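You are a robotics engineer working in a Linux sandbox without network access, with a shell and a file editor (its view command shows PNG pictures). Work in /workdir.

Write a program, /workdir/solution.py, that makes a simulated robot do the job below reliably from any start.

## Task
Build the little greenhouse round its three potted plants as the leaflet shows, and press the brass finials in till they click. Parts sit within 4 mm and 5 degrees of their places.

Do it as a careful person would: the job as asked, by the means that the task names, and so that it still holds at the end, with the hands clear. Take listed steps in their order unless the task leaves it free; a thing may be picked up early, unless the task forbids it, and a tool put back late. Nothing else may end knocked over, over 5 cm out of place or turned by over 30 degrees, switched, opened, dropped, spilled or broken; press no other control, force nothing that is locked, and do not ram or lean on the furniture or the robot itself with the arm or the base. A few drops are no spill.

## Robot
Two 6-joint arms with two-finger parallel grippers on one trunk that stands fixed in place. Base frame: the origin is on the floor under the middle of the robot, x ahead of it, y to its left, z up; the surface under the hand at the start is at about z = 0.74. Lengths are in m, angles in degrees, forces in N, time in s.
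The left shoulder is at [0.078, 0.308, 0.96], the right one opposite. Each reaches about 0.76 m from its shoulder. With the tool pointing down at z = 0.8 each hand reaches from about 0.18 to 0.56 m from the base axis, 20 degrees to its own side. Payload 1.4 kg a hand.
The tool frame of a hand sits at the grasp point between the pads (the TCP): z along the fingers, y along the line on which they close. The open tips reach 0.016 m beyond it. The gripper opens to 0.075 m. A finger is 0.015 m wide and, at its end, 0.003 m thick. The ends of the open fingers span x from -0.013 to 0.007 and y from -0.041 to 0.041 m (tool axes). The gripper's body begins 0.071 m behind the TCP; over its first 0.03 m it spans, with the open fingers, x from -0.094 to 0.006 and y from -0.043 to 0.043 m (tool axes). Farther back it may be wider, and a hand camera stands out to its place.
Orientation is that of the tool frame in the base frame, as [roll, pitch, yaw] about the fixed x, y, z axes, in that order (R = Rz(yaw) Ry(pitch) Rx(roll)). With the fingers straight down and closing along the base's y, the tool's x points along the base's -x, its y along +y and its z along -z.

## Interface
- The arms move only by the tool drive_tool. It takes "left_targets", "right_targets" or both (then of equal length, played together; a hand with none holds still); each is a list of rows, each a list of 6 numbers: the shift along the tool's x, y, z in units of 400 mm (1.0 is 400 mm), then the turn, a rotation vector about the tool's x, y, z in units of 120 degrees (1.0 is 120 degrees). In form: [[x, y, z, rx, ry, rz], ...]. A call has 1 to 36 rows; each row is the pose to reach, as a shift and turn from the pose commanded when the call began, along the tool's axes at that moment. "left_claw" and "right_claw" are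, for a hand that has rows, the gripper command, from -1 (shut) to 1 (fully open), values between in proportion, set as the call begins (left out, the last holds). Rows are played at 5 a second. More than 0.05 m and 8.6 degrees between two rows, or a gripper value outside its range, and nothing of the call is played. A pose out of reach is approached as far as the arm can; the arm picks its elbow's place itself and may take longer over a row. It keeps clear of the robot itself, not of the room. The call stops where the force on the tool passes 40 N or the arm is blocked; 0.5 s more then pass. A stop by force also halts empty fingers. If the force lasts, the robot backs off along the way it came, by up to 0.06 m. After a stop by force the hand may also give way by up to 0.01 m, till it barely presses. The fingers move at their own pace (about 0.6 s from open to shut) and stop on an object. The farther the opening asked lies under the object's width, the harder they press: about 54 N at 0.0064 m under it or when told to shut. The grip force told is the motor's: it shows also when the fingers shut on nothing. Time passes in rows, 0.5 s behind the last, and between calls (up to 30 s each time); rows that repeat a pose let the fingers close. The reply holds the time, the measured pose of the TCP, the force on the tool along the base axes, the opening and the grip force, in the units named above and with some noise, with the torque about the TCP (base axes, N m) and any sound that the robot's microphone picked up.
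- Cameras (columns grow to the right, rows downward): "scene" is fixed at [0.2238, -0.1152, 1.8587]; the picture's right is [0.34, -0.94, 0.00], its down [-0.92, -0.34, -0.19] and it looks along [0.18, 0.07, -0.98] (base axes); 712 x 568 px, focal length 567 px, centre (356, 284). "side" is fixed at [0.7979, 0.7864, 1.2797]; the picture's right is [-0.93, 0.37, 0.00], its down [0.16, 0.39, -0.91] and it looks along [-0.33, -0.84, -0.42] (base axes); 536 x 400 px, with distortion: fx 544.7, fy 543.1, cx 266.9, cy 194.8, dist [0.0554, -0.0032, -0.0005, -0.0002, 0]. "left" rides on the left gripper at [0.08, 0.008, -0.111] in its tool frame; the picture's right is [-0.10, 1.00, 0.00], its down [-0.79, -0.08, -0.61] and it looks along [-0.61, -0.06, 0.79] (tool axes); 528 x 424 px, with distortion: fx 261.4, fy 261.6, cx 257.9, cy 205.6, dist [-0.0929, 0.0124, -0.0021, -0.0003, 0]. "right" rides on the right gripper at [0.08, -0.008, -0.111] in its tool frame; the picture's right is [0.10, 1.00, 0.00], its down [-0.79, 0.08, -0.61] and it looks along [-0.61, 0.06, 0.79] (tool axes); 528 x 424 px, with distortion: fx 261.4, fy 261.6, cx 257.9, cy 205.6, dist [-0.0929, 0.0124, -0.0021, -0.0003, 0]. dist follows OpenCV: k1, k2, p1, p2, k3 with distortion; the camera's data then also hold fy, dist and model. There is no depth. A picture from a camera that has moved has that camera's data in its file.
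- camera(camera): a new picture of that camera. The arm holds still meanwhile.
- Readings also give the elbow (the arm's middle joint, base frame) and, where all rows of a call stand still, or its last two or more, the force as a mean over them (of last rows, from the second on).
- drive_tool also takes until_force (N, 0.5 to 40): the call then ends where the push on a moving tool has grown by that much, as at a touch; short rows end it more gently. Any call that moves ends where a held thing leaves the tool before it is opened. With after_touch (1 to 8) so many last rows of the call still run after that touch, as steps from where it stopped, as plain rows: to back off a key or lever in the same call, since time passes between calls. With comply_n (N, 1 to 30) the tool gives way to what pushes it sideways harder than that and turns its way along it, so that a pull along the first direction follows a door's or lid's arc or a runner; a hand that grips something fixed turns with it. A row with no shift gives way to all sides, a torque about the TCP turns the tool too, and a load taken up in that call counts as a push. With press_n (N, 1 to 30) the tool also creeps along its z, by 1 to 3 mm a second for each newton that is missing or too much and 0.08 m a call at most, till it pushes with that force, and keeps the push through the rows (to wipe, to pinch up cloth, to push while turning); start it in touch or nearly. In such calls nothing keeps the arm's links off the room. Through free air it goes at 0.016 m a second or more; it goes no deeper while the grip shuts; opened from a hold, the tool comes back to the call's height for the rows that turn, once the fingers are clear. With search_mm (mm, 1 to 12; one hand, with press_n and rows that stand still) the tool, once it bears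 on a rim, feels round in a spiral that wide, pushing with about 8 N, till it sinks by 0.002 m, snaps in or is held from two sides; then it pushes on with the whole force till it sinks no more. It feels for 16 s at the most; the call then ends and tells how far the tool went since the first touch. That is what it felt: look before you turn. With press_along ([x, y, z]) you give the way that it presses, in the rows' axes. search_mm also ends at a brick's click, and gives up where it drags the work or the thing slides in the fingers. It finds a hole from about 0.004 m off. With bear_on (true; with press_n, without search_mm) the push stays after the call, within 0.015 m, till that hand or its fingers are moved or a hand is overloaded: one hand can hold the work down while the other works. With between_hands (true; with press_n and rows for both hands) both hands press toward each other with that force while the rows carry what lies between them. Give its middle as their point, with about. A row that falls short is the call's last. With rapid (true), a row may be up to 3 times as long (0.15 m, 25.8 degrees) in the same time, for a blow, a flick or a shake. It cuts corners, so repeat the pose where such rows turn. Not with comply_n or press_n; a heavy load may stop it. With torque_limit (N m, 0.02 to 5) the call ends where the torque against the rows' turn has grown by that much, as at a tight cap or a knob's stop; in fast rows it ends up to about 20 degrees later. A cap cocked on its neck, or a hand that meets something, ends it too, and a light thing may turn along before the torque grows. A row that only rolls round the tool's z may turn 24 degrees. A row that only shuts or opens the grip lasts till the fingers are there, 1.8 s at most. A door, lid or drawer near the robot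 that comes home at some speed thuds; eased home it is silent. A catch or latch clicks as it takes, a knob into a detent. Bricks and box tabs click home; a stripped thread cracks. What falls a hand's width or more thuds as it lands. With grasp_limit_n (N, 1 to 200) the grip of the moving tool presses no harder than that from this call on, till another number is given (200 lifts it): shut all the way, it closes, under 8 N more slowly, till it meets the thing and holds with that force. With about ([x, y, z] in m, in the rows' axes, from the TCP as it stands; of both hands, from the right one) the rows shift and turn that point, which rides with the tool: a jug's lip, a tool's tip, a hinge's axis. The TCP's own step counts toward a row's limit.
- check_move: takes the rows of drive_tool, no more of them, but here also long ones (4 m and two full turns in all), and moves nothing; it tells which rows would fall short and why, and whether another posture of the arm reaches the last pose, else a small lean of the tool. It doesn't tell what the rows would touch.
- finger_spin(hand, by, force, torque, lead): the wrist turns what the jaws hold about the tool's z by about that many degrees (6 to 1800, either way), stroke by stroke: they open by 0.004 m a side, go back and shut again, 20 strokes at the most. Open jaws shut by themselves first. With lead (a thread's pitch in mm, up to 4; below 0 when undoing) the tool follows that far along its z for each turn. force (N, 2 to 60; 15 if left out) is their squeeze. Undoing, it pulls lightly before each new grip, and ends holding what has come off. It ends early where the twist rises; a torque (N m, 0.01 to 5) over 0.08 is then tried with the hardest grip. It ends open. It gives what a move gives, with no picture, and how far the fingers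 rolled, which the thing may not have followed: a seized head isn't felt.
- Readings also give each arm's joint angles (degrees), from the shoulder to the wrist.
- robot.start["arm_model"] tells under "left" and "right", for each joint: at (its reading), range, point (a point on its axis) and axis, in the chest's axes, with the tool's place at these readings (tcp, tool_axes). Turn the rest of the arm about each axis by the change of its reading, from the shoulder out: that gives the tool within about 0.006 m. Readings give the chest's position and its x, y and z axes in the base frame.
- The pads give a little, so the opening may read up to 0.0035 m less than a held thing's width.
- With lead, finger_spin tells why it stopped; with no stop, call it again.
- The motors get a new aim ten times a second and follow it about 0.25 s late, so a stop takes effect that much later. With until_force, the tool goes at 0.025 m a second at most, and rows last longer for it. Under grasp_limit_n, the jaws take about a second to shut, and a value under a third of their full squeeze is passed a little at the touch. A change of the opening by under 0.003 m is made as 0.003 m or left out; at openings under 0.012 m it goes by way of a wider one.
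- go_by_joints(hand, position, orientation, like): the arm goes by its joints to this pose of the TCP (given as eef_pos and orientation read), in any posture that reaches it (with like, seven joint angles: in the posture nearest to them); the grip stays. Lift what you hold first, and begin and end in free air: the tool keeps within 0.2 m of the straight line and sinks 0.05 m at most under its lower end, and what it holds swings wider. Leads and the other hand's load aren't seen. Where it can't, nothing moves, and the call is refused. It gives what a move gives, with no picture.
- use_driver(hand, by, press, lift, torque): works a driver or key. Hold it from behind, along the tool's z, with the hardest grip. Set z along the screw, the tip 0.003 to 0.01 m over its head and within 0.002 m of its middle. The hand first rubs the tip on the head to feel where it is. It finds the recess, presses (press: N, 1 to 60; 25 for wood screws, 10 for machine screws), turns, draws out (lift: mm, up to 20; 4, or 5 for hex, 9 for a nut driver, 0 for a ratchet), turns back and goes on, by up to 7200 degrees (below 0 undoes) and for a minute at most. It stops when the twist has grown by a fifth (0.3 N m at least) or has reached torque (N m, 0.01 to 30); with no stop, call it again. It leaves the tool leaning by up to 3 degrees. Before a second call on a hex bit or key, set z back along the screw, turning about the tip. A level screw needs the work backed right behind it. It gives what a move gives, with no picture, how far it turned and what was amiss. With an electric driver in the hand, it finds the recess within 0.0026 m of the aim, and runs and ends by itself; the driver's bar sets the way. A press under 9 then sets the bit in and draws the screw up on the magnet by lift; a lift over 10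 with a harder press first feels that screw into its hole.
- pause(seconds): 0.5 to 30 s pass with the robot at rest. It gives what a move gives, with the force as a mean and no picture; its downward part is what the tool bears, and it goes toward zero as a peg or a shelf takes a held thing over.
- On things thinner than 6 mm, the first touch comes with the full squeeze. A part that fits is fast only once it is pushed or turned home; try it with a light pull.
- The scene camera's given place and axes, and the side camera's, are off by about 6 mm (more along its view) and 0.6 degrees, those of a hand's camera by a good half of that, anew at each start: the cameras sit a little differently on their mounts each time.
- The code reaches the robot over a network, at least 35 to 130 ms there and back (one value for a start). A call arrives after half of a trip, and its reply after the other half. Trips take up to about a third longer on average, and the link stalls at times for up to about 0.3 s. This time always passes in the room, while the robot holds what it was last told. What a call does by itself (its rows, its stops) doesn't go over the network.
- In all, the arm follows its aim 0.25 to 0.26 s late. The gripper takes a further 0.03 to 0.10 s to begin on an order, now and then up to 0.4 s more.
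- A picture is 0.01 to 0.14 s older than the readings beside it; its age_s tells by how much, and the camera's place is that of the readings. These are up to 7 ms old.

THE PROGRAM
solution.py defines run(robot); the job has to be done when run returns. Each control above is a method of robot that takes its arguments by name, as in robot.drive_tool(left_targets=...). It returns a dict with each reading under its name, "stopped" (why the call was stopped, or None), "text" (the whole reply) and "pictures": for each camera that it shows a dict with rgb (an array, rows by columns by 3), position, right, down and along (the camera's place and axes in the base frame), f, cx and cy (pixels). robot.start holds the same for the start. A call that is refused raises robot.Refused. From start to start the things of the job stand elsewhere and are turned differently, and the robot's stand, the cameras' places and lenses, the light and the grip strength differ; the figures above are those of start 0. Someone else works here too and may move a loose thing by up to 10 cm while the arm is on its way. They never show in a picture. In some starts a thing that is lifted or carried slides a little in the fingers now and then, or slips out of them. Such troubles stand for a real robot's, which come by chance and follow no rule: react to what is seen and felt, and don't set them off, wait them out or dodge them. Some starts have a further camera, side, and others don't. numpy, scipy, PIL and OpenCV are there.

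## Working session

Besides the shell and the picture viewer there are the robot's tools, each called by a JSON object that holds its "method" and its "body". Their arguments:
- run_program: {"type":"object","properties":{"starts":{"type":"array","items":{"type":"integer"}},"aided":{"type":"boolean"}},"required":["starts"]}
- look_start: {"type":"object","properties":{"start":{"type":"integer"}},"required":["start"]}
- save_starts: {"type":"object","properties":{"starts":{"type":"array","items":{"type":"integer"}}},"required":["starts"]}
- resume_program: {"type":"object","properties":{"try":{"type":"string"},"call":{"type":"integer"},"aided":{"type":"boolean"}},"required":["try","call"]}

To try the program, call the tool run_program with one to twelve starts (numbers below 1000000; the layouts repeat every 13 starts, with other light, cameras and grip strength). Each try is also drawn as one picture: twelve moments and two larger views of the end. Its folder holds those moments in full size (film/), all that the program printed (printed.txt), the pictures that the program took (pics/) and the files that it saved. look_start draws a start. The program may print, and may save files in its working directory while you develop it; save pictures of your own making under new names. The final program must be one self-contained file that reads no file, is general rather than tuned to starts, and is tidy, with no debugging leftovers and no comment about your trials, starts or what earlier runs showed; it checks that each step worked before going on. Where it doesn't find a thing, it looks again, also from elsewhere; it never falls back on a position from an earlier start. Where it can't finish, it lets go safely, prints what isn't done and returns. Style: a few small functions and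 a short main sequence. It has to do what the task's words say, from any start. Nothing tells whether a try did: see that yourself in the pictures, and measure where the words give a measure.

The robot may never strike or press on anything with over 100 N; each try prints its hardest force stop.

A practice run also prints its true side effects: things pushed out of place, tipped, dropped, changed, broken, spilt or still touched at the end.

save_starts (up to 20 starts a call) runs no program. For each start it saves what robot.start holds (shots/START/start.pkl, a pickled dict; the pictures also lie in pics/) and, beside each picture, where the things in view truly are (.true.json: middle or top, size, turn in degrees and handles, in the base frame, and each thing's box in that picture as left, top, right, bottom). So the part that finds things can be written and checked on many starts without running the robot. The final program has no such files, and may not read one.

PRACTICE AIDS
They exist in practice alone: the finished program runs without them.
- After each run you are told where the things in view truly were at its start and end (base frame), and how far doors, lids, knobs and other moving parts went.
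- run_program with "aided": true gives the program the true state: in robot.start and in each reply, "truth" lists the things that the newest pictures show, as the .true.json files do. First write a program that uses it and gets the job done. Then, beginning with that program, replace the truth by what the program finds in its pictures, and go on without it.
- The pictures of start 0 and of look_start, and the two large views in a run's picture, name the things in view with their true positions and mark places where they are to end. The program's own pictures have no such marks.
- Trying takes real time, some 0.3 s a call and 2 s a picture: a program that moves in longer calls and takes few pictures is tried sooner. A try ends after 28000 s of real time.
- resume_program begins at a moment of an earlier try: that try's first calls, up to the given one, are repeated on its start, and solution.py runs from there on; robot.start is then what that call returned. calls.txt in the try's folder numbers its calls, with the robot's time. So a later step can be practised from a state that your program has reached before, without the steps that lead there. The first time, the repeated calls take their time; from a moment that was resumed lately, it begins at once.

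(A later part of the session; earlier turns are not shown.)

```bash
cd /workdir && cat src/d_arm.py
```

```text
# ---------------------------------------------------------------- an arm: where it truly is, and moving it against its friction

class Errors:
    """A Kalman filter for how an arm differs from its readings: where it stands, and several terms for each joint."""

    # Degrees for: offset, play, a remainder that holds only nearby, sag, and waves along the joint's range.
    SPREAD = np.radians([2.0, 0.07, 0.25, 0.5, 0.4, 0.4, 0.15, 0.15])
    PLAY, NEARBY = 1, 2

    def __init__(self, hand):
        self.hand = hand
        self.mean = np.zeros(6 + 6 * len(self.SPREAD))
        self.joints = self.mean[6:].reshape(6, -1)
        self.joints[:, self.PLAY] = np.radians(-0.14)
        self.cov = np.diag(np.r_[mm(8, 8, 3), np.radians([0.1, 0.1, 0.6]), np.tile(self.SPREAD, 6)] ** 2)

    @property
    def stand(self):
        return nudge(self.mean[:6])

    def terms(self, q, strain=0.0):
        one = np.ones_like(q)
        lever = jacobian(self.hand, q)[..., 2, :] / 0.5
        return np.stack([one, one * strain, one, lever, np.sin(q), np.cos(q), np.sin(3 * q), np.cos(3 * q)], -1)

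    def offset(self, q, strain=0.0):
        return (self.terms(q, strain) * self.joints).sum(-1)

    def travel(self, change):
        """The nearby remainder fades as the joints move on."""
        keep = np.exp(-norm(change) / np.radians(40)) * 0.99
        nearby = np.arange(6 + self.NEARBY, len(self.mean), len(self.SPREAD))
        self.mean[nearby] *= keep
        self.cov[nearby] *= keep
        self.cov[:, nearby] *= keep
        self.cov[nearby, nearby] += (1 - keep ** 2) * self.SPREAD[self.NEARBY] ** 2

    def slopes(self, q, strain):
        """The tool's shift and turn, in its own axes, for each unknown."""
        T = fk(self.hand, q)
        stand = np.block([[np.eye(3), np.cross(np.eye(3), T[:3, 3]).T], [np.zeros((3, 3)), np.eye(3)]])
        joints = (jacobian(self.hand, q)[..., None] * self.terms(q, strain)).reshape(6, -1)
        return np.kron(np.eye(2), T[:3, :3].T) @ np.c_[stand, joints]

    def learn(self, slopes, before, after, twist):
        """Take in what a look has shown. After a surprise some doubt stays, so that the next look can undo it."""
        gain = self.cov @ slopes.T @ np.linalg.inv(before)
        change, surprise = gain @ twist, twist @ np.linalg.solve(before, twist)
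        self.mean += change
        self.cov += (1 - 12 / max(surprise, 12)) * np.outer(change, change) - gain @ (before - after) @ gain.T


def worst(miss):
    """The largest of the misses sideways, in height and in turn."""
    return max(norm(miss[:-1, :2].ravel()), norm(miss[:-1, 2]), norm(miss[-1]))


class Arm:
    """Joint angles here are those of the links, as well as they are known; aims are what the motors are told."""

    STIFFNESS = np.array([80, 80, 80, 10, 10, 10.0])

    def __init__(self, shop, hand):
        self.shop, self.hand, self.errors = shop, hand, Errors(hand)
        self.body, *self.fingers = hand_bodies()
        self.links = {k: Body("link", shape) for k, shape in LINKS.items()}
        self.bodies = [self.body] + self.fingers + list(self.links.values())
        self.eye = Body("eye", None, self.body, MOUNTS[hand])
        self.lag = np.radians([[0.5, 1.4, 1.1, 1.0, 0.75, 0.7]] * 2)
        self.strain = np.zeros(6)
        self.held = self.reading = self.aim = None
        self.shunned = []

    def read(self, reply):
        q = np.radians(np.delete(reply[self.hand + "_joint angles"], 2) - JOINT_ZERO) * JOINT_SIGNS[self.hand]
        J = jacobian(self.hand, q)[:3]
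        q = q + J.T @ np.linalg.solve(J @ J.T + 0.012 * np.eye(3), reply[self.hand + "_eef_pos"] - fk(self.hand, q)[:3, 3])
        if self.reading is None:
            self.reading = self.aim = q
        self.errors.travel(q - self.reading)
        self.strain = np.clip(self.strain + (q - self.reading) / np.radians(0.13), -1, 1)
        self.reading, self.opening = q, reply[self.hand + "_opening"]
        self.force = np.array(reply[self.hand + "_force"])
        self.update()

    def update(self):
        self.q = self.reading + self.errors.offset(self.reading, self.strain)
        self.show(self.q)

    def show(self, q):
        """Put the arm's bodies at these joint angles."""
        frames = self.frames(q)
        self.body.put(None, frames[-1])
        for k, link in self.links.items():
            link.put(None, frames[k])
        for s, finger in zip(BOTH, self.fingers):
            finger.put(self.body, pose(s * self.opening / 2 * Y))

    def frames(self, q):
        stand = self.errors.stand
        return [stand @ T for T in chain(self.hand, q)]

    def ik(self, T):
        return ik(self.hand, inv(self.errors.stand) @ T)

    def room(self, q):
        return np.minimum(room(q - self.errors.joints[:, 0]), np.degrees(q[..., 2] - LOW[2]) + 2)

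    def balls(self, q, opening):
        """Balls that fill the hand and the links, and how far the hand keeps from its own arm and from where the robot
        would stop it for the sake of its trunk."""
        frames = self.frames(q)
        hand = hand_balls(frames[-1], opening)
        links = np.concatenate([carried(frames[k], balls) for k, balls in LINK_BALLS.items()], -2)
        own = (norm(links[..., :3] - hand[..., -1:, :3]) - links[..., 3] - hand[..., -1:, 3]).min(-1)
        close = frames[-1][..., 0, 3] < 0.38
        if close.any():
            as_read = hand_balls(fk(self.hand, self.motors(q[close])), np.broadcast_to(opening, close.shape)[close])
            own[close] = np.minimum(own[close], clearance(as_read, [self.shop.trunk], 0.05) - 0.014)
        return np.concatenate([hand, links[..., 1:, :]], -2), own

    def qualms(self, T):
        """A cost for tool poses near those at which something has gone wrong."""
        return sum(1.5 * np.exp(-(norm(T[:, :3, 3] - bad[:3, 3]) / 0.06) ** 2 - norm(rotvec(inv(bad) @ T) / 0.5) ** 2) for bad in self.shunned)

    def hop(self, aim):
        """Give the motors an aim close by. Going by joints stirs the other joints less than a row does. False if refused."""
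        T = fk(self.hand, aim)
        angles = Rotation.from_matrix(T[:3, :3]).as_euler("xyz", degrees=True)
        like = np.insert(np.degrees(aim) * JOINT_SIGNS[self.hand] + JOINT_ZERO, 2, 0)
        try:
            self.shop.call("go_by_joints", hand=self.hand, position=T[:3, 3].tolist(), orientation=angles.tolist(), like=like.tolist())
        except Trouble:
            return False
        self.aim = aim
        self.shop.check_holds()
        return True

    def sync(self):
        """Make the aim known by sending the arm to where it is."""
        self.hop(self.reading)

    def play(self, aims, opening=None, **options):
        """Send the motors through these aims, a row each. False if the robot stopped on the way."""
        rows, last = [], self.aim
        for aim in np.clip(aims, LOW, HIGH):
            T = fk(self.hand, np.linspace(last, aim, 5))
            steps = 4 * twist_of(inv(T[:-1]) @ T[1:])
            count = int(max(norm(steps[:, :3]).max() / 0.046, norm(steps[:, 3:]).max() / np.radians(7.9))) + 1
            rows += list(np.linspace(last, aim, count + 1)[1:])
            last = aim
        if opening is not None:
            options[self.hand + "_claw"] = float(np.clip(2 * opening / OPEN - 1, -1, 1))
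        for some in np.array_split(np.array(rows), (len(rows) + 35) // 36):
            twists = twist_of(inv(fk(self.hand, self.aim)) @ fk(self.hand, some)) / np.repeat([0.4, np.radians(120)], 3)
            stopped = self.shop.call("drive_tool", **{self.hand + "_targets": twists.tolist()}, **options)["stopped"]
            self.aim = self.reading if stopped else some[-1]
            if stopped:
                self.sync()
            self.shop.check_holds()
            if stopped:
                return False
        return True

    def motors(self, q):
        return q - self.errors.offset(q - self.errors.joints[:, 0])

    def slack(self):
        return self.aim - self.motors(self.q)

    def lead(self, lean):
        """How far the aims must be ahead for the joints to move up (lean 1), move down (-1), or rest with the least strain (0)."""
        return (self.lag[0] * (lean + 1) + self.lag[1] * (lean - 1)) / 2

    def aims_for(self, path):
        """Aims that lead each joint by its lag in the way it is going."""
        lean, leans = np.zeros(6), []
        for step in np.diff(np.vstack([self.q, path]), axis=0):
            lean = np.clip(lean + step / np.radians(0.03), -1, 1)
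            leans.append(lean)
        return self.motors(path) + self.lead(np.array(leans)), lean

    def follow(self, path, opening=None, free=True, torques=0.0):
        """Go along joint angles. In free air, learn from the end of the move how far each joint lags."""
        aims, lean = self.aims_for(np.vstack([path, path[-1]]))
        done = self.play(aims + torques / self.STIFFNESS, opening)
        if done and free:
            for lag, s in zip(self.lag, (1, -1)):
                lag += 0.6 * (lean == s) * np.clip(s * self.slack() - lag, -0.01, 0.01)
            self.lag = np.clip(self.lag, np.radians(0.1), np.radians(3.5))
        return done

    def travel(self, corners, opening=None):
        """Make a long move. The robot may fall a little short of its rows on the way, so the aim is made known anew."""
        path = self.paced(corners)
        for some in np.array_split(path, (len(path) + 31) // 32):
            done = self.follow(some, opening) and np.abs(self.q - some[-1]).max() < np.radians(12)
            self.sync()
            if not done:
                break
        return done

    def paced(self, corners, pace=0.04):
        """Rows along straight joint moves through the corners, slower at each of them."""
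        rows = []
        for start, end in zip(corners, corners[1:]):
            T = fk(self.hand, np.linspace(start, end, 12))
            steps = twist_of(inv(T[:-1]) @ T[1:])
            way = max(norm(steps[:, :3]).sum(), 0.32 * norm(steps[:, 3:]).sum(), 0.25 * np.abs(end - start).max(), 1e-6)
            done = 0.0
            while done < way:
                done += min(pace, 0.012 + 0.8 * done, 0.008 + 0.5 * (way - done))
                rows.append(start + min(done / way, 1) * (end - start))
        return np.array(rows)

    def straight(self, T, pace):
        """Joint angles along a straight move of the tool."""
        start = self.body.pose
        twist = twist_of(inv(start) @ T)
        count = int(max(norm(twist[:3]), 0.3 * norm(twist[3:])) / pace) + 1
        return self.ik(start @ nudge(np.linspace(0, 1, count + 1)[1:, None] * twist))

    def line(self, T, pace=0.01, free=True, torques=0.0):
        path = self.straight(T, pace)
        if np.abs(np.diff(np.vstack([self.q, path]), axis=0)).max() > np.radians(30):
            raise Trouble(f"the {self.hand} arm can't go straight there")
        return self.follow(path, None, free, torques)

    def grip(self, opening, force=200):
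        return self.play([self.aim] * (2 if force > 60 else 6), opening, grasp_limit_n=force)

    def relax(self):
        """Ease the joints till their friction alone holds them, so that nothing springs when the fingers let go."""
        eased = self.motors(self.q) + np.clip(self.slack(), 0.7 * self.lead(-1), 0.7 * self.lead(1))
        if np.abs(eased - self.aim).max() > np.radians(0.2) and not self.hop(eased):
            self.play([eased])

    def ghost(self, T):
        """Bodies that stand for the arm with its tool at another pose."""
        self.show(self.ik(T))
        bodies = [Body(b.name, b.shape, None, b.pose) for b in self.bodies]
        self.show(self.q)
        return bodies

    def misses(self, T, points):
        """How far points of the tool frame have to go yet for the tool to be at a pose."""
        return apply(T, points) - apply(self.body.pose, points)

    def over(self, T, height):
        """The tool pose from which the shoulder alone lowers the tool to a pose."""
        q = self.ik(T)
        return self.frames(q + height / jacobian(self.hand, q)[2, 1] * np.eye(6)[1])[-1]

    def dip(self, depth):
        """Lower the tool by the shoulder alone: the other joints stay stuck, so the tool keeps its line."""
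        steps = np.linspace(0, depth, int(abs(depth) / 0.003) + 2)[1:, None]
        return self.follow(self.q - steps / jacobian(self.hand, self.q)[2, 1] * np.eye(6)[1], free=False)

    def amiss(self, T, points, within):
        """How far the tool is off a pose, and how each joint changes that, in units of what is allowed sideways, in height
        and in turn. Sideways counts what a dip would leave."""
        here, J = self.body.pose, jacobian(self.hand, self.q)
        moves = J[:3].T + np.cross(J[3:].T, (apply(here, points) - here[:3, 3])[:, None])
        down = moves[:, 1].mean(0)
        W = (np.eye(3) - np.outer(Z, down * (1, 1, 0) / down[2])) / np.array([within[0], within[0], within[1]]) / np.sqrt(len(points))
        return (np.vstack([self.misses(T, points) @ W, rotvec(T @ inv(here)) / within[2]]),
                np.concatenate([(moves @ W).transpose(0, 2, 1), J[None, 3:] / within[2]]))

    def settle(self, T, points, within, tries=14):
        """Bring the tool to a pose. Every joint that is moved sticks and slips a little, so each try moves only those
        that are needed."""
        for _ in range(tries):
            miss, A = self.amiss(T, points, within)
            if worst(miss) < 1:
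                return True
            scatter = np.radians([0.06, 0.15, 0.1, 0.12, 0.16, 0.22] + np.array([0, 0.12, 0.3, 0.12, 0, 0]) / np.cos(min(self.q[2] - 0.24, 0)))
            options = []
            for used in itertools.product((0, 1), repeat=6):
                B = (A * used).reshape(-1, 6)
                step = np.linalg.solve(B.T @ B + 100 * np.eye(6), B.T @ miss.ravel())
                left = miss - A @ step
                options.append((np.sum(left ** 2) + np.sum((B * scatter) ** 2) + 1e3 * max(worst(left) - 0.8, 0), list(step)))
            if not self.follow(self.q + np.array(min(options)[1])[None]):
                break
        return False

    def torques(self, forces, points):
        """What the joints bear when points of the tool frame exert these forces."""
        lever = apply(self.body.pose, points).mean(0) - self.body.pose[:3, 3]
        return np.concatenate([forces, np.cross(lever, forces)], -1) @ jacobian(self.hand, self.q)

    def push(self, force, points, sway=0.0):
        """Bear down on points of the tool frame by the give of the joints, swaying once round by a share of the force."""
        ring = turn(Z, np.arange(0, 450, 45)) @ X * sway * force
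        torques = self.torques(np.vstack([np.outer([0.3, 0.6, 1], -force * Z), ring[:len(ring) * bool(sway)] - force * Z, -force * Z]), points)
        return self.play(self.motors(self.q) + torques / self.STIFFNESS + self.lead(np.clip(torques / 0.15, -1, 1)))
```

```bash
cd /workdir && cat dev/pl.sh; cat dev/harness.py; grep -n "finial" runs/039_start56/printed.txt | head -60 | cut -c1-220
```

```text
#!/bin/bash
# compact log: pl.sh RUN FROM TO
awk -v a=$2 -v b=$3 '{ if (match($0,/^\[[0-9]+\]/)) n=substr($0,2,RLENGTH-2)+0; if (n>=a && n<=b) print }' /workdir/runs/$1*/log.txt | sed -E 's/np\.(float64|int64)\(([^)]*)\)/\2/g; s/array//g; s/ +/ /g; s/\[ /[/g; s/ \]/]/g; s/-0\. /0 /g; s/0\. /0 /g; s/-?0\.\]/0]/g; s/ sd \[.*\]( BASE|$)/\1/; s/(look [lr]) \[([^ ]+ [^ ]+ [^ ]+) [^]]*\]/\1 [\2]/; s/\] ([lr]) \[([^ ]+ [^ ]+ [^ ]+) [^]]*\]/] \1 [\2]/' | cut -c1-200
# ---- development harness
import pickle, time, os, traceback, json
np.set_printoptions(precision=1, suppress=True, linewidth=200)
CFG = json.load(open('/workdir/dev/cfg.json'))
class Rec:
    def __init__(s, robot): s.r, s.n, s.start, s.t, s.log, s.Refused = robot, 0, robot.start, 0, [], robot.Refused
    def __getattr__(s, name):
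        def f(**k):
            r = getattr(s.r, name)(**k); s.n += 1; s.t = r.get('time', s.t)
            if name == 'camera': s.last = r
            else: s.log.append((s.n, name, k, {a: b for a, b in r.items() if a != 'pictures'}))
            if r.get('stopped') or r.get('heard'): say('REPLY', name, r.get('stopped'), r.get('heard'))
            return r
        return f
LOG = open('log.txt', 'w') if __name__ not in ('__main__', 'x') else None
def say(*a):
    import re
    s = re.sub(r'np\.(float64|int64)\(([^)]*)\)', r'\2', ' '.join([f'[{REC.n}]'] + [str(x) for x in a])).replace('array', '')
    if LOG: print(s, file=LOG, flush=True)
    if not s.split('] ', 1)[1].startswith(('  ', 'clinch', 'inspect', 'slide', 'move_', 'take', 'set_', 'hand_', 'DONE', '===', 'peer', 'REPLY drive_tool None snap')): _print(s[:150], flush=True)
_print = print
def print(*a, **k):
    if REC and not k:
        say(*a); e = __import__('sys').exc_info()[1]
        if e is not None and not isinstance(e, (Trouble, GivingUp)): say('BUG', traceback.format_exc()[-600:]); _print(traceback.format_exc()[-600:])
    else: _print(*a, **k)
def snapshot(shop):
    par = lambda p: 'mat' if p.parent is shop.mat else 'base' if p.parent is shop.base else [a.body for a in shop.arms].index(p.parent)
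    return pickle.dumps(dict(room=shop.room.local, n=REC.n if REC else 0, mat=shop.mat.local, base=(shop.base.local, shop.base.doubt), strains=[a.strain for a in shop.arms], over=shop.overhead.local, mirages=shop.mirages, random=shop.random,
        parts=[(p.name, par(p), {k: v for k, v in vars(p).items() if k not in ('parent', 'shape', 'kind')}) for p in shop.parts],
        arms=[(a.errors.mean, a.errors.cov, a.eye.local, a.lag, a.reading, a.aim, a.opening) for a in shop.arms]))
def restore(shop, blob):
    d = pickle.loads(blob); shop.mat.put(None, d['mat']); shop.room.put(None, d.get('room', d['mat'])); shop.overhead = Body('scene', None, None, d['over']); shop.mirages = d['mirages']; shop.random = d['random']; shop.parts = []
    for a, (m, c, e, lag, a.reading, a.aim, a.opening) in zip(shop.arms, d['arms']):
        a.errors.mean[:] = m; a.errors.cov = c; a.eye.put(a.body, e); a.lag = lag; a.held = None; a.update()
    for n, par, v in d['parts']:
        if v['home'] is not None: par = 'base'
        p = Part(n, getattr(shop, par) if par in ('mat', 'base') else shop.arms[par].body, np.eye(4), None); vars(p).update(v); shop.parts.append(p)
        if par not in ('mat', 'base'): shop.arms[par].held = p
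    if 'base' in d:
        shop.base.put(shop.mat, *d['base'])
        for a, a.strain in zip(shop.arms, d['strains']): a.update()
    return d['n']
def overlay(view, bodies, scene, s=2):
    im = cv2.resize(np.clip(view.raw[..., ::-1], 0, 255).astype(np.uint8), None, fx=s, fy=s, interpolation=cv2.INTER_CUBIC)
    for o in outlines([view], bodies, scene, 4):
        for u in o.pixels(): cv2.circle(im, tuple(((u + .5) * s * 16 - 8).astype(int)), 4 * s, (255, 0, 255), -1, cv2.LINE_AA, 4)
    return im
U = np.array([1000] * 3 + [57.3] * 3)
def based(T0, T1): return np.r_[T1[:3, 3] - T0[:3, 3], rotvec(T1 @ inv(T0))] * U
REC = None
def instrument():
    look0, view0 = Shop.look, Shop.view
    def view(self, arm):
        v = view0(self, arm); v.pic = REC.last['pictures'][arm.hand]; v.raw = v.pic['rgb']; self.views.append(v); return v
    def look(self, arms, wanted=None):
        self.views = []; blob = snapshot(self); A = [a.body.pose for a in arms]; P = wanted.local if wanted else None; B = self.base.local
        ok = look0(self, arms, wanted); sc = self.everything()
        say('  look', *[f'{a.hand[0]}{"LOST" * v.lost} {based(T, a.body.pose)}' for a, T, v in zip(arms, A, self.views)], f'{wanted.name} {wanted.shown:.2f} {twist_of(inv(P) @ wanted.local) * U} sd {np.sqrt(np.diag(wanted.doubt)) * U}' if wanted else '', *(['BASE', twist_of(self.base.local)[[0, 1, 5]] * U[[0, 1, 5]]] if norm(based(B, self.base.local)) > 0.5 else []))
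        if CFG.get('pics', 1):
            pickle.dump((blob, [a.hand for a in arms], self.parts.index(wanted) if wanted else None, [{**v.pic, 'rgb': cv2.imencode('.png', v.raw)[1]} for v in self.views]), open(f'look{REC.n:04d}.pkl', 'wb'))
            cv2.imwrite(f'look{REC.n:04d}.jpg', np.hstack([overlay(v, [self.mat, self.base] + self.parts, sc)[:600] for v in self.views]))
        return ok
    Shop.look, Shop.view = look, view
    def wrap(name, note):
        f0 = globals()[name]
        def f(*a, **k):
            if note and note(*a): say(name, note(*a))
            return f0(*a, **k)
        globals()[name] = f
    tilt = lambda T: np.degrees(np.arccos(np.clip(-T[2, 2], -1, 1))).round()
    wrap('take', lambda shop, part, arm, grip, way: (part.name, arm.hand, 'at', part.local[:3, 3] * 1000, 'tilt', tilt(part.pose @ grip.poses[0]), 'w', grip.widths[0] * 1000, grip.poses[0, :3, 3] * 1000))
    wrap('set_in_place', lambda shop, arm, depth, goal, drop: (arm.hand, 'opening', round(arm.opening * 1000, 1), 'tilt', tilt(goal @ inv(arm.held.local)), 'drop', drop))
    wrap('hand_over', lambda shop, arm, plan, grip: arm.hand); wrap('set_down', lambda shop, arm, spot: (arm.hand, spot[:3, 3] * 1000))
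    wrap('peer', lambda shop, spot: (missing(shop), spot[:2] * 1000) if missing(shop) else None)
    wrap('inspect', lambda shop, p: ('  ', apply(p.local, p.shape.middle)[0] * 1000)); wrap('review', lambda shop, p: p.name)
    wrap('clinch', lambda shop, finial: (finial.local[:3, 3] * 1000,))
    wrap('move_mat', lambda shop, goal: (based(shop.mat.pose, goal),)); wrap('slide', lambda shop, goal: ('mat at', based(shop.room.pose, shop.mat.pose)[[0, 1, 5]], 'handle left', (apply(goal, HANDLE) - apply(shop.mat.pose, HANDLE))[0] * 1000))
    pick0 = pick
    def pick1(shop, cost, *a): say('  pick cost %.1f' % cost); return pick0(shop, cost, *a)
    grip0 = Arm.grip
    def grip1(arm, opening, force=200):
        T = arm.body.pose; ok = grip0(arm, opening, force)
        if opening == 0: say('  grip', force, 'op %.1f' % (arm.opening * 1000), based(T, arm.body.pose), 'q', np.degrees(arm.q).round())
        return ok
    globals()['pick'] = pick1; Arm.grip = grip1
    line0 = Arm.line
    def line(arm, T, pace=0.01, free=True, torques=0.0):
        B = arm.body.pose; ok = line0(arm, T, pace, free, torques)
        if np.any(torques): say('  stroke', arm.hand[0], based(B, arm.body.pose), 'left', based(arm.body.pose, T)[:3], 'F', arm.force)
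        return ok
    Arm.line = line
    refind0 = refind
    def refind1(body, *a):
        B = body.local; refind0(body, *a)
        if body.local is not B: say('  refind', body.name, based(B, body.local))
    globals()['refind'] = refind1
    search0, blur0, stock0 = search, Shop.blur, take_stock
    def search1(shop, view, least):
        blob = snapshot(shop); names = missing(shop); F = search0(shop, view, least)
        if names:
            say('  search', view.eye.name, names, [(p.name, round(float(m), 2), (p.local[:3, 3] * 1000).round().tolist()) for m, p in F])
            pic = list(REC.last['pictures'].values())[0]; pickle.dump((blob, view.eye.name, {**pic, 'rgb': cv2.imencode('.png', pic['rgb'])[1]}), open(f'search{REC.n:04d}.pkl', 'wb'))
        return F
    def blur(shop, *a):
        t = time.process_time(); b = blur0(shop, *a); say('  blur', (np.sort(b)[[0, len(b) // 2, -1]] * 1000).round(2).tolist(), '%.1fs' % (time.process_time() - t)); return b
    def stock(shop, name=None):
        stock0(shop, name); say('  stock', ' '.join('%s %.2f' % (p.name[:2], p.plain) for p in shop.parts if p.home is None and p.name in LOOSE))
    globals().update(search=search1, take_stock=stock); Shop.blur = blur
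    sink0, settle0 = sink, Arm.settle
    def sink1(arm, T, feet, *a, **k):
        n = REC.n; ok = sink0(arm, T, feet, *a, **k); say('  sink', ok, REC.n - n, (arm.misses(T, feet)[[0, -1][:len(feet)]] * 1000).round(1).tolist(), 'F', arm.force); return ok
    def settle1(arm, T, feet, *a):
        n = REC.n; ok = settle0(arm, T, feet, *a); say('  settle', ok, REC.n - n, (arm.misses(T, feet).mean(0) * 1000), based(arm.body.pose, T)[3:], 'n %.1f' % worst(arm.amiss(T, feet, a[0])[0]), 'bend %.0f' % (np.degrees(arm.q[2]) + 76)); return ok
    dip0, push0 = Arm.dip, Arm.push
    def dip(arm, d):
        T = arm.body.pose; ok = dip0(arm, d); say('  dip %.1f' % (d * 1000), based(T, arm.body.pose)[:3], 'F', arm.force); return ok
    def push(arm, f, *a):
        T = arm.body.pose; ok = push0(arm, f, *a); say('  push', f, based(T, arm.body.pose), 'F', arm.force, 'op %.1f' % (arm.opening * 1000)); return ok
    Arm.dip, Arm.push = dip, push; globals().update(settle0=settle0, dip0=dip0)
    globals()['sink'] = sink1; Arm.settle = settle1
run0, survey0, do0 = run, survey, Step.do
def survey(shop):
    shop.views = []; globals()['SHOP'] = shop
    if REC.start['time'] > 0:
        import glob
        ds = [(f, pickle.load(open(f, 'rb'))) for f in sorted(glob.glob('/workdir/runs/*/step*.pkl'), reverse=True)]
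        f, d = min(ds, key=lambda x: round(sum(norm(r[4] - a.reading) for r, a in zip(x[1]['arms'], shop.arms)), 2))
        print('resume', f); REC.n = restore(shop, pickle.dumps(d)); CFG['first'] = int(f.split('step')[-1][:2])
    else:
        survey0(shop)
        for a in shop.arms: say('  ', a.hand, 'offsets', np.degrees(a.errors.offset(a.reading)), 'stand', a.errors.mean[:6] * U, 'lag', np.degrees(a.lag).ravel())
    if CFG.get('extra'): globals().update(shop=shop); exec(open(CFG['extra']).read(), globals()); raise GivingUp('extra')
def do(step):
    i = next(i for i, s in enumerate(STEPS) if s[1] is step.place); shop = step.shop
    open(f'step{i:02d}_{REC.n}.pkl', 'wb').write(snapshot(shop)); say(f'=== {i} {step.name} t={REC.t:.0f} real={time.time() - T00:.0f}')
    if i >= CFG.get('until', 99): raise GivingUp('until')
    do0(step)
    for p in [p for p in shop.parts if p.home is not None and norm(p.home[:3, 3] - step.place[:3, 3]) < 1e-4]: say('DONE', step.name, based(p.home, p.local))
open0 = open_steps
def open_steps(shop): return [s for s in open0(shop) if not any(STEPS[i] is s for i in CFG.get('skip', ()))]
Step.do = do
def run(robot):
    global REC, T00
    REC = Rec(robot); instrument(); T00 = time.time()
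    try: run0(REC)
    except Exception: traceback.print_exc(file=__import__('sys').stdout)
    finally: say('END', f't={REC.t:.0f} real={time.time() - T00:.0f}', 'mat', based(SHOP.room.pose, SHOP.mat.pose)[[0, 1, 5]]); pickle.dump(REC.log, open('log.pkl', 'wb'))
1:[960] A setback: the fingers do not get round the finial.
2:[996] A setback: the fingers do not get round the finial.
3:[1032] A setback: the fingers do not get round the finial.
4:[1064] A setback: the fingers do not get round the finial.
6:[1075] A setback: the finial is not where it was seen.
7:[1119] A setback: the fingers do not get round the finial.
8:[1133] A setback: the finial is not where it was seen.
10:[1152] A setback: the finial is out of reach.
11:[1160] A setback: the finial is not where it was seen.
12:[1258] A setback: the finial is not where it was seen.
13:[1298] A setback: the fingers do not get round the finial.
14:[1302] A setback: no grip on the finial will do.
15:[1325] A setback: the finial is out of reach.
16:[1365] Stopped: the finial can't be built in.
22:[1454] Not built in: finial, roof, roof.
```

```bash
cd /workdir && sh dev/pl.sh 039_start56 880 1000 | cut -c1-170; grep -n "search.*finial" runs/039_start56/log.txt | head -5 | cut -c1-400
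```

```text
[880] settle True 1 [-0.6 -0.5 -1.6] [-0.1 0.3 0.1] n 0.9 bend 128
[881] grip 200 op 11.4 [-0.3 0.2 -0.1 0.1 0.1 0] q [57. 26. 52. -32. 12. -12.]
[882] set_in_place ('right', 'opening', 11.4, 'tilt', 45.0, 'drop', 0.002)
[884] blur [1.1, 1.24, 1.37] 0.5s
[888] look r [0.1 0.3 1.5] l [3.8 4.1 0.3] finial 0.70 [-0.9 0 1.6 0.3 -0.3 0]
[891] settle True 3 [0.4 -0.2 1.9] [0.3 0 -0.1] n 0.8 bend 84
[893] look r [-0.2 0.2 -0.1] l [0.3 0.1 0.1] finial 0.74 [-0.5 0.1 0 0.1 1.2 0]
[894] settle True 1 [0 0.3 0.3] [0.8 0 0.1] n 0.9 bend 84
[895] dip 11.7 [-0.7 0 -12.2] F [-3.3 0.7 0.7]
[895] sink True 0 [[1.1, 0.3, 0.5]] F [-3.3 0.7 0.7]
[895] sink True 0 [[1.1, 0.3, -0.5]] F [-3.3 0.7 0.7]
[898] look r [0.4 0.3 0.9] l [0 0 0] finial 0.82 [0.2 0 -0.1 0 -0.4 0]
[902] look r [0.5 0 0.2] l [0.1 0.1 0] finial 0.64 [0.2 0.2 0.3 -0.1 0.1 0]
[902] clinch (([0 , -76.1, 173.2]),)
[907] look r [0 -1. 0.8] ridge 0.35 [0 0 0 0 0 0]
[909] look r [0.2 -0.2 0.5] ridge 0.53 [0 -0.1 0.2 0.1 0 0]
[911] look r [0.1 -0.3 0.1] ridge 0.47 [-0.1 -0.1 0.2 0.1 0 0]
[911] settle True 0 [0.5 1.1 1.3] [-0.3 -0.3 0.2] n 0.3 bend 149
[913] settle True 1 [0.3 0.1 -1.6] [-0.1 0.2 0.2] n 0.9 bend 147
[915] REPLY drive_tool None snap
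[915] grip 30 op 44.5 [-0.2 0.2 0 0 0 0] q [11. 7. 71. -62. 43. -101.]
[917] DONE finial [-0.1 -0.1 0.2 -0.1 -0.1 75.]
[917] === 16 finial t=1556 real=1327
[924] stock ro 0.96 ro 0.81 fi 0.33
[924] pick cost 5.2
[924] take ('finial', 'left', 'at', ([-16.3, 215. , 5.9]), 'tilt', 38.0, 'w', 12.0, ([-9.5, 0 , 26.3]))
[927] look l [-0.7 -1.3 1.6] finial 0.51 [0 -4.7 2.6 -4. 0 0]
[930] stock ro 0.96 ro 0.81 fi 0.32
[930] pick cost 3.5
[930] take ('finial', 'left', 'at', ([-12.4, 218.7, 5.9]), 'tilt', 38.0, 'w', 12.0, ([-9.5, 0 , 26.3]))
[933] look l [-0.1 -1.4 1.7] finial 0.49 [0 0 0 0 0 0]
[935] look l [0 -0.7 0.3] finial 0.51 [0 1.6 1.2 4. 0 0]
[937] look l [-0.3 -0.1 0.3] finial 0.65 [0 -3.3 -0.1 -8. 0 0]
[939] look l [0.5 -1.1 0.8] finial 0.66 [0 1.5 0.3 2. 0 0]
[945] settle False 6 [-9.1 1.6 -6.4] [0.3 1.5 0.5] n 4.8 bend 113
[960] settle False 14 [-8.6 0.4 -15.8] [-0.4 1. 0.3] n 8.8 bend 112
[960] A setback: the fingers do not get round the finial.
[964] stock ro 0.95 ro 0.81 fi 0.37
[964] pick cost 5.1
[964] take ('finial', 'left', 'at', ([-12.6, 219.8, 5.9]), 'tilt', 38.0, 'w', 12.0, ([-9.5, 0 , 26.3]))
[967] look l [-0.6 -0.6 1.1] finial 0.43 [0 1.1 -0.8 2. 0 0]
[969] look l [0.4 -1.3 0.5] finial 0.53 [0 -1.1 -0.1 -2. 0 0]
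[971] look l [-0.1 0.2 0.3] finial 0.39 [0 -2.3 -0.9 -8. 0 0]
[973] look l [0.4 -0.5 0.8] finial 0.51 [0 -5.6 0.1 -14. 0 0]
[975] look l [0.9 -1.9 0.7] finial 0.40 [0 7.5 0.1 24. 0 0]
[981] settle False 6 [2.1 -0.4 1.4] [0.3 2.4 -0.4] n 1.1 bend 117
[996] settle False 14 [3.2 1.2 -4.7] [1. -1.3 0.4] n 5.0 bend 113
[996] A setback: the fingers do not get round the finial.
[1000] stock ro 0.95 ro 0.80 fi 0.38
[1000] pick cost 8.8
[1000] take ('finial', 'left', 'at', ([-10.5, 216.7, 5.9]), 'tilt', 38.0, 'w', 12.0, ([-9.5, 0 , 26.3]))
1:[8]   search scene camera ['eaves', 'ridge', 'roof', 'roof', 'red', 'blue', 'yellow', 'finial', 'finial'] [('eaves', 0.56, [65.0, -255.0, 0.0]), ('ridge', 0.76, [-113.0, -361.0, 0.0]), ('roof', 0.63, [-40.0, -216.0, 0.0]), ('roof', 0.31, [-202.0, -243.0, 0.0]), ('yellow', 0.39, [-211.0, 176.0, -0.0]), ('blue', 0.35, [-102.0, -35.0, 0.0]), ('red', 0.32, [-235.0, -32.0, -9.0])]
11:[39]   search scene camera ['finial', 'finial'] [('finial', 0.29, [-163.0, 131.0, 6.0]), ('finial', 0.15, [203.0, -442.0, -3.0])]
14:[43]   search eye ['finial', 'finial'] []
17:[47]   search eye ['finial', 'finial'] [('finial', 0.36, [-171.0, 102.0, 6.0])]
22:[54]   search eye ['finial'] [('finial', 0.25, [-15.0, 215.0, 6.0])]
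```

```bash
cd /workdir && cat dev/rp.py | head -40; python dev/rp.py 039_start56 939 948
```

```text
"""replay looks: rp.py RUNDIR N..."""
exec(open('/workdir/dev/off.py').read()); exec(open('/workdir/dev/harness.py').read())
def replay(run,n,prep=None):
    blob,hands,w,pics=pickle.load(open(f'{run}/look{n:04d}.pkl','rb'))
    shop=Shop(Fake(1));restore(shop,blob);views=[]
    def view(arm):
        p=dict(pics[hands.index(arm.hand)]);p['rgb']=cv2.imdecode(p['rgb'],1);v=View(p,arm.eye);v.raw=p['rgb'];views.append(v);return v
    shop.view=view;part=shop.parts[w] if w is not None else None
    if prep: prep(shop,part)
    P=part.local if part else None;t=time.time()
    shop.look([shop.arms[HANDS.index(h)] for h in hands],part);t=time.time()-t
    if part: print(n,part.name,f'{part.shown:.2f}',[(round(support(L),2),int(sum(o.worth.sum() for o in L))) for L in [outlines([v],[part],shop.everything(),2.4) for v in views]],twist_of(inv(P)@part.local)*U,f'{t:.1f}s')
    return shop,views,part
if __name__=='__main__':
    run=glob.glob('/workdir/runs/'+sys.argv[1]+'*')[0];ims=[]
    for n in map(int,sys.argv[2:]):
        shop,views,part=replay(run,n)
        ims.append(np.hstack([overlay(v,[shop.mat,shop.base]+shop.parts,shop.everything())[:600] for v in views]))
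    w=max(i.shape[1] for i in ims);cv2.imwrite('/tmp/a.jpg',np.vstack([np.pad(i,((0,0),(0,w-i.shape[1]),(0,0))) for i in ims[:2]]))
939 finial 0.66 [(np.float64(0.67), 23)] [ 0.   1.5  0.3  2.   0.  -0. ] 0.8sTraceback (most recent call last):
  File "/workdir/dev/rp.py", line 17, in <module>
    shop,views,part=replay(run,n)
                    ~~~~~~^^^^^^^
  File "/workdir/dev/rp.py", line 4, in replay
    blob,hands,w,pics=pickle.load(open(f'{run}/look{n:04d}.pkl','rb'))
                                  ~~~~^^^^^^^^^^^^^^^^^^^^^^^^^^^^^^^
FileNotFoundError: [Errno 2] No such file or directory: '/workdir/runs/039_start56/look0948.pkl'
```

```bash
cd /workdir && python dev/rp.py 039_start56 927 939
```

```text
927 finial 0.51 [(np.float64(0.45), 27)] [ 0.  -4.7  2.6 -4.   0.   0. ] 1.2s
939 finial 0.66 [(np.float64(0.67), 23)] [ 0.   1.5  0.3  2.   0.  -0. ] 0.9s
```

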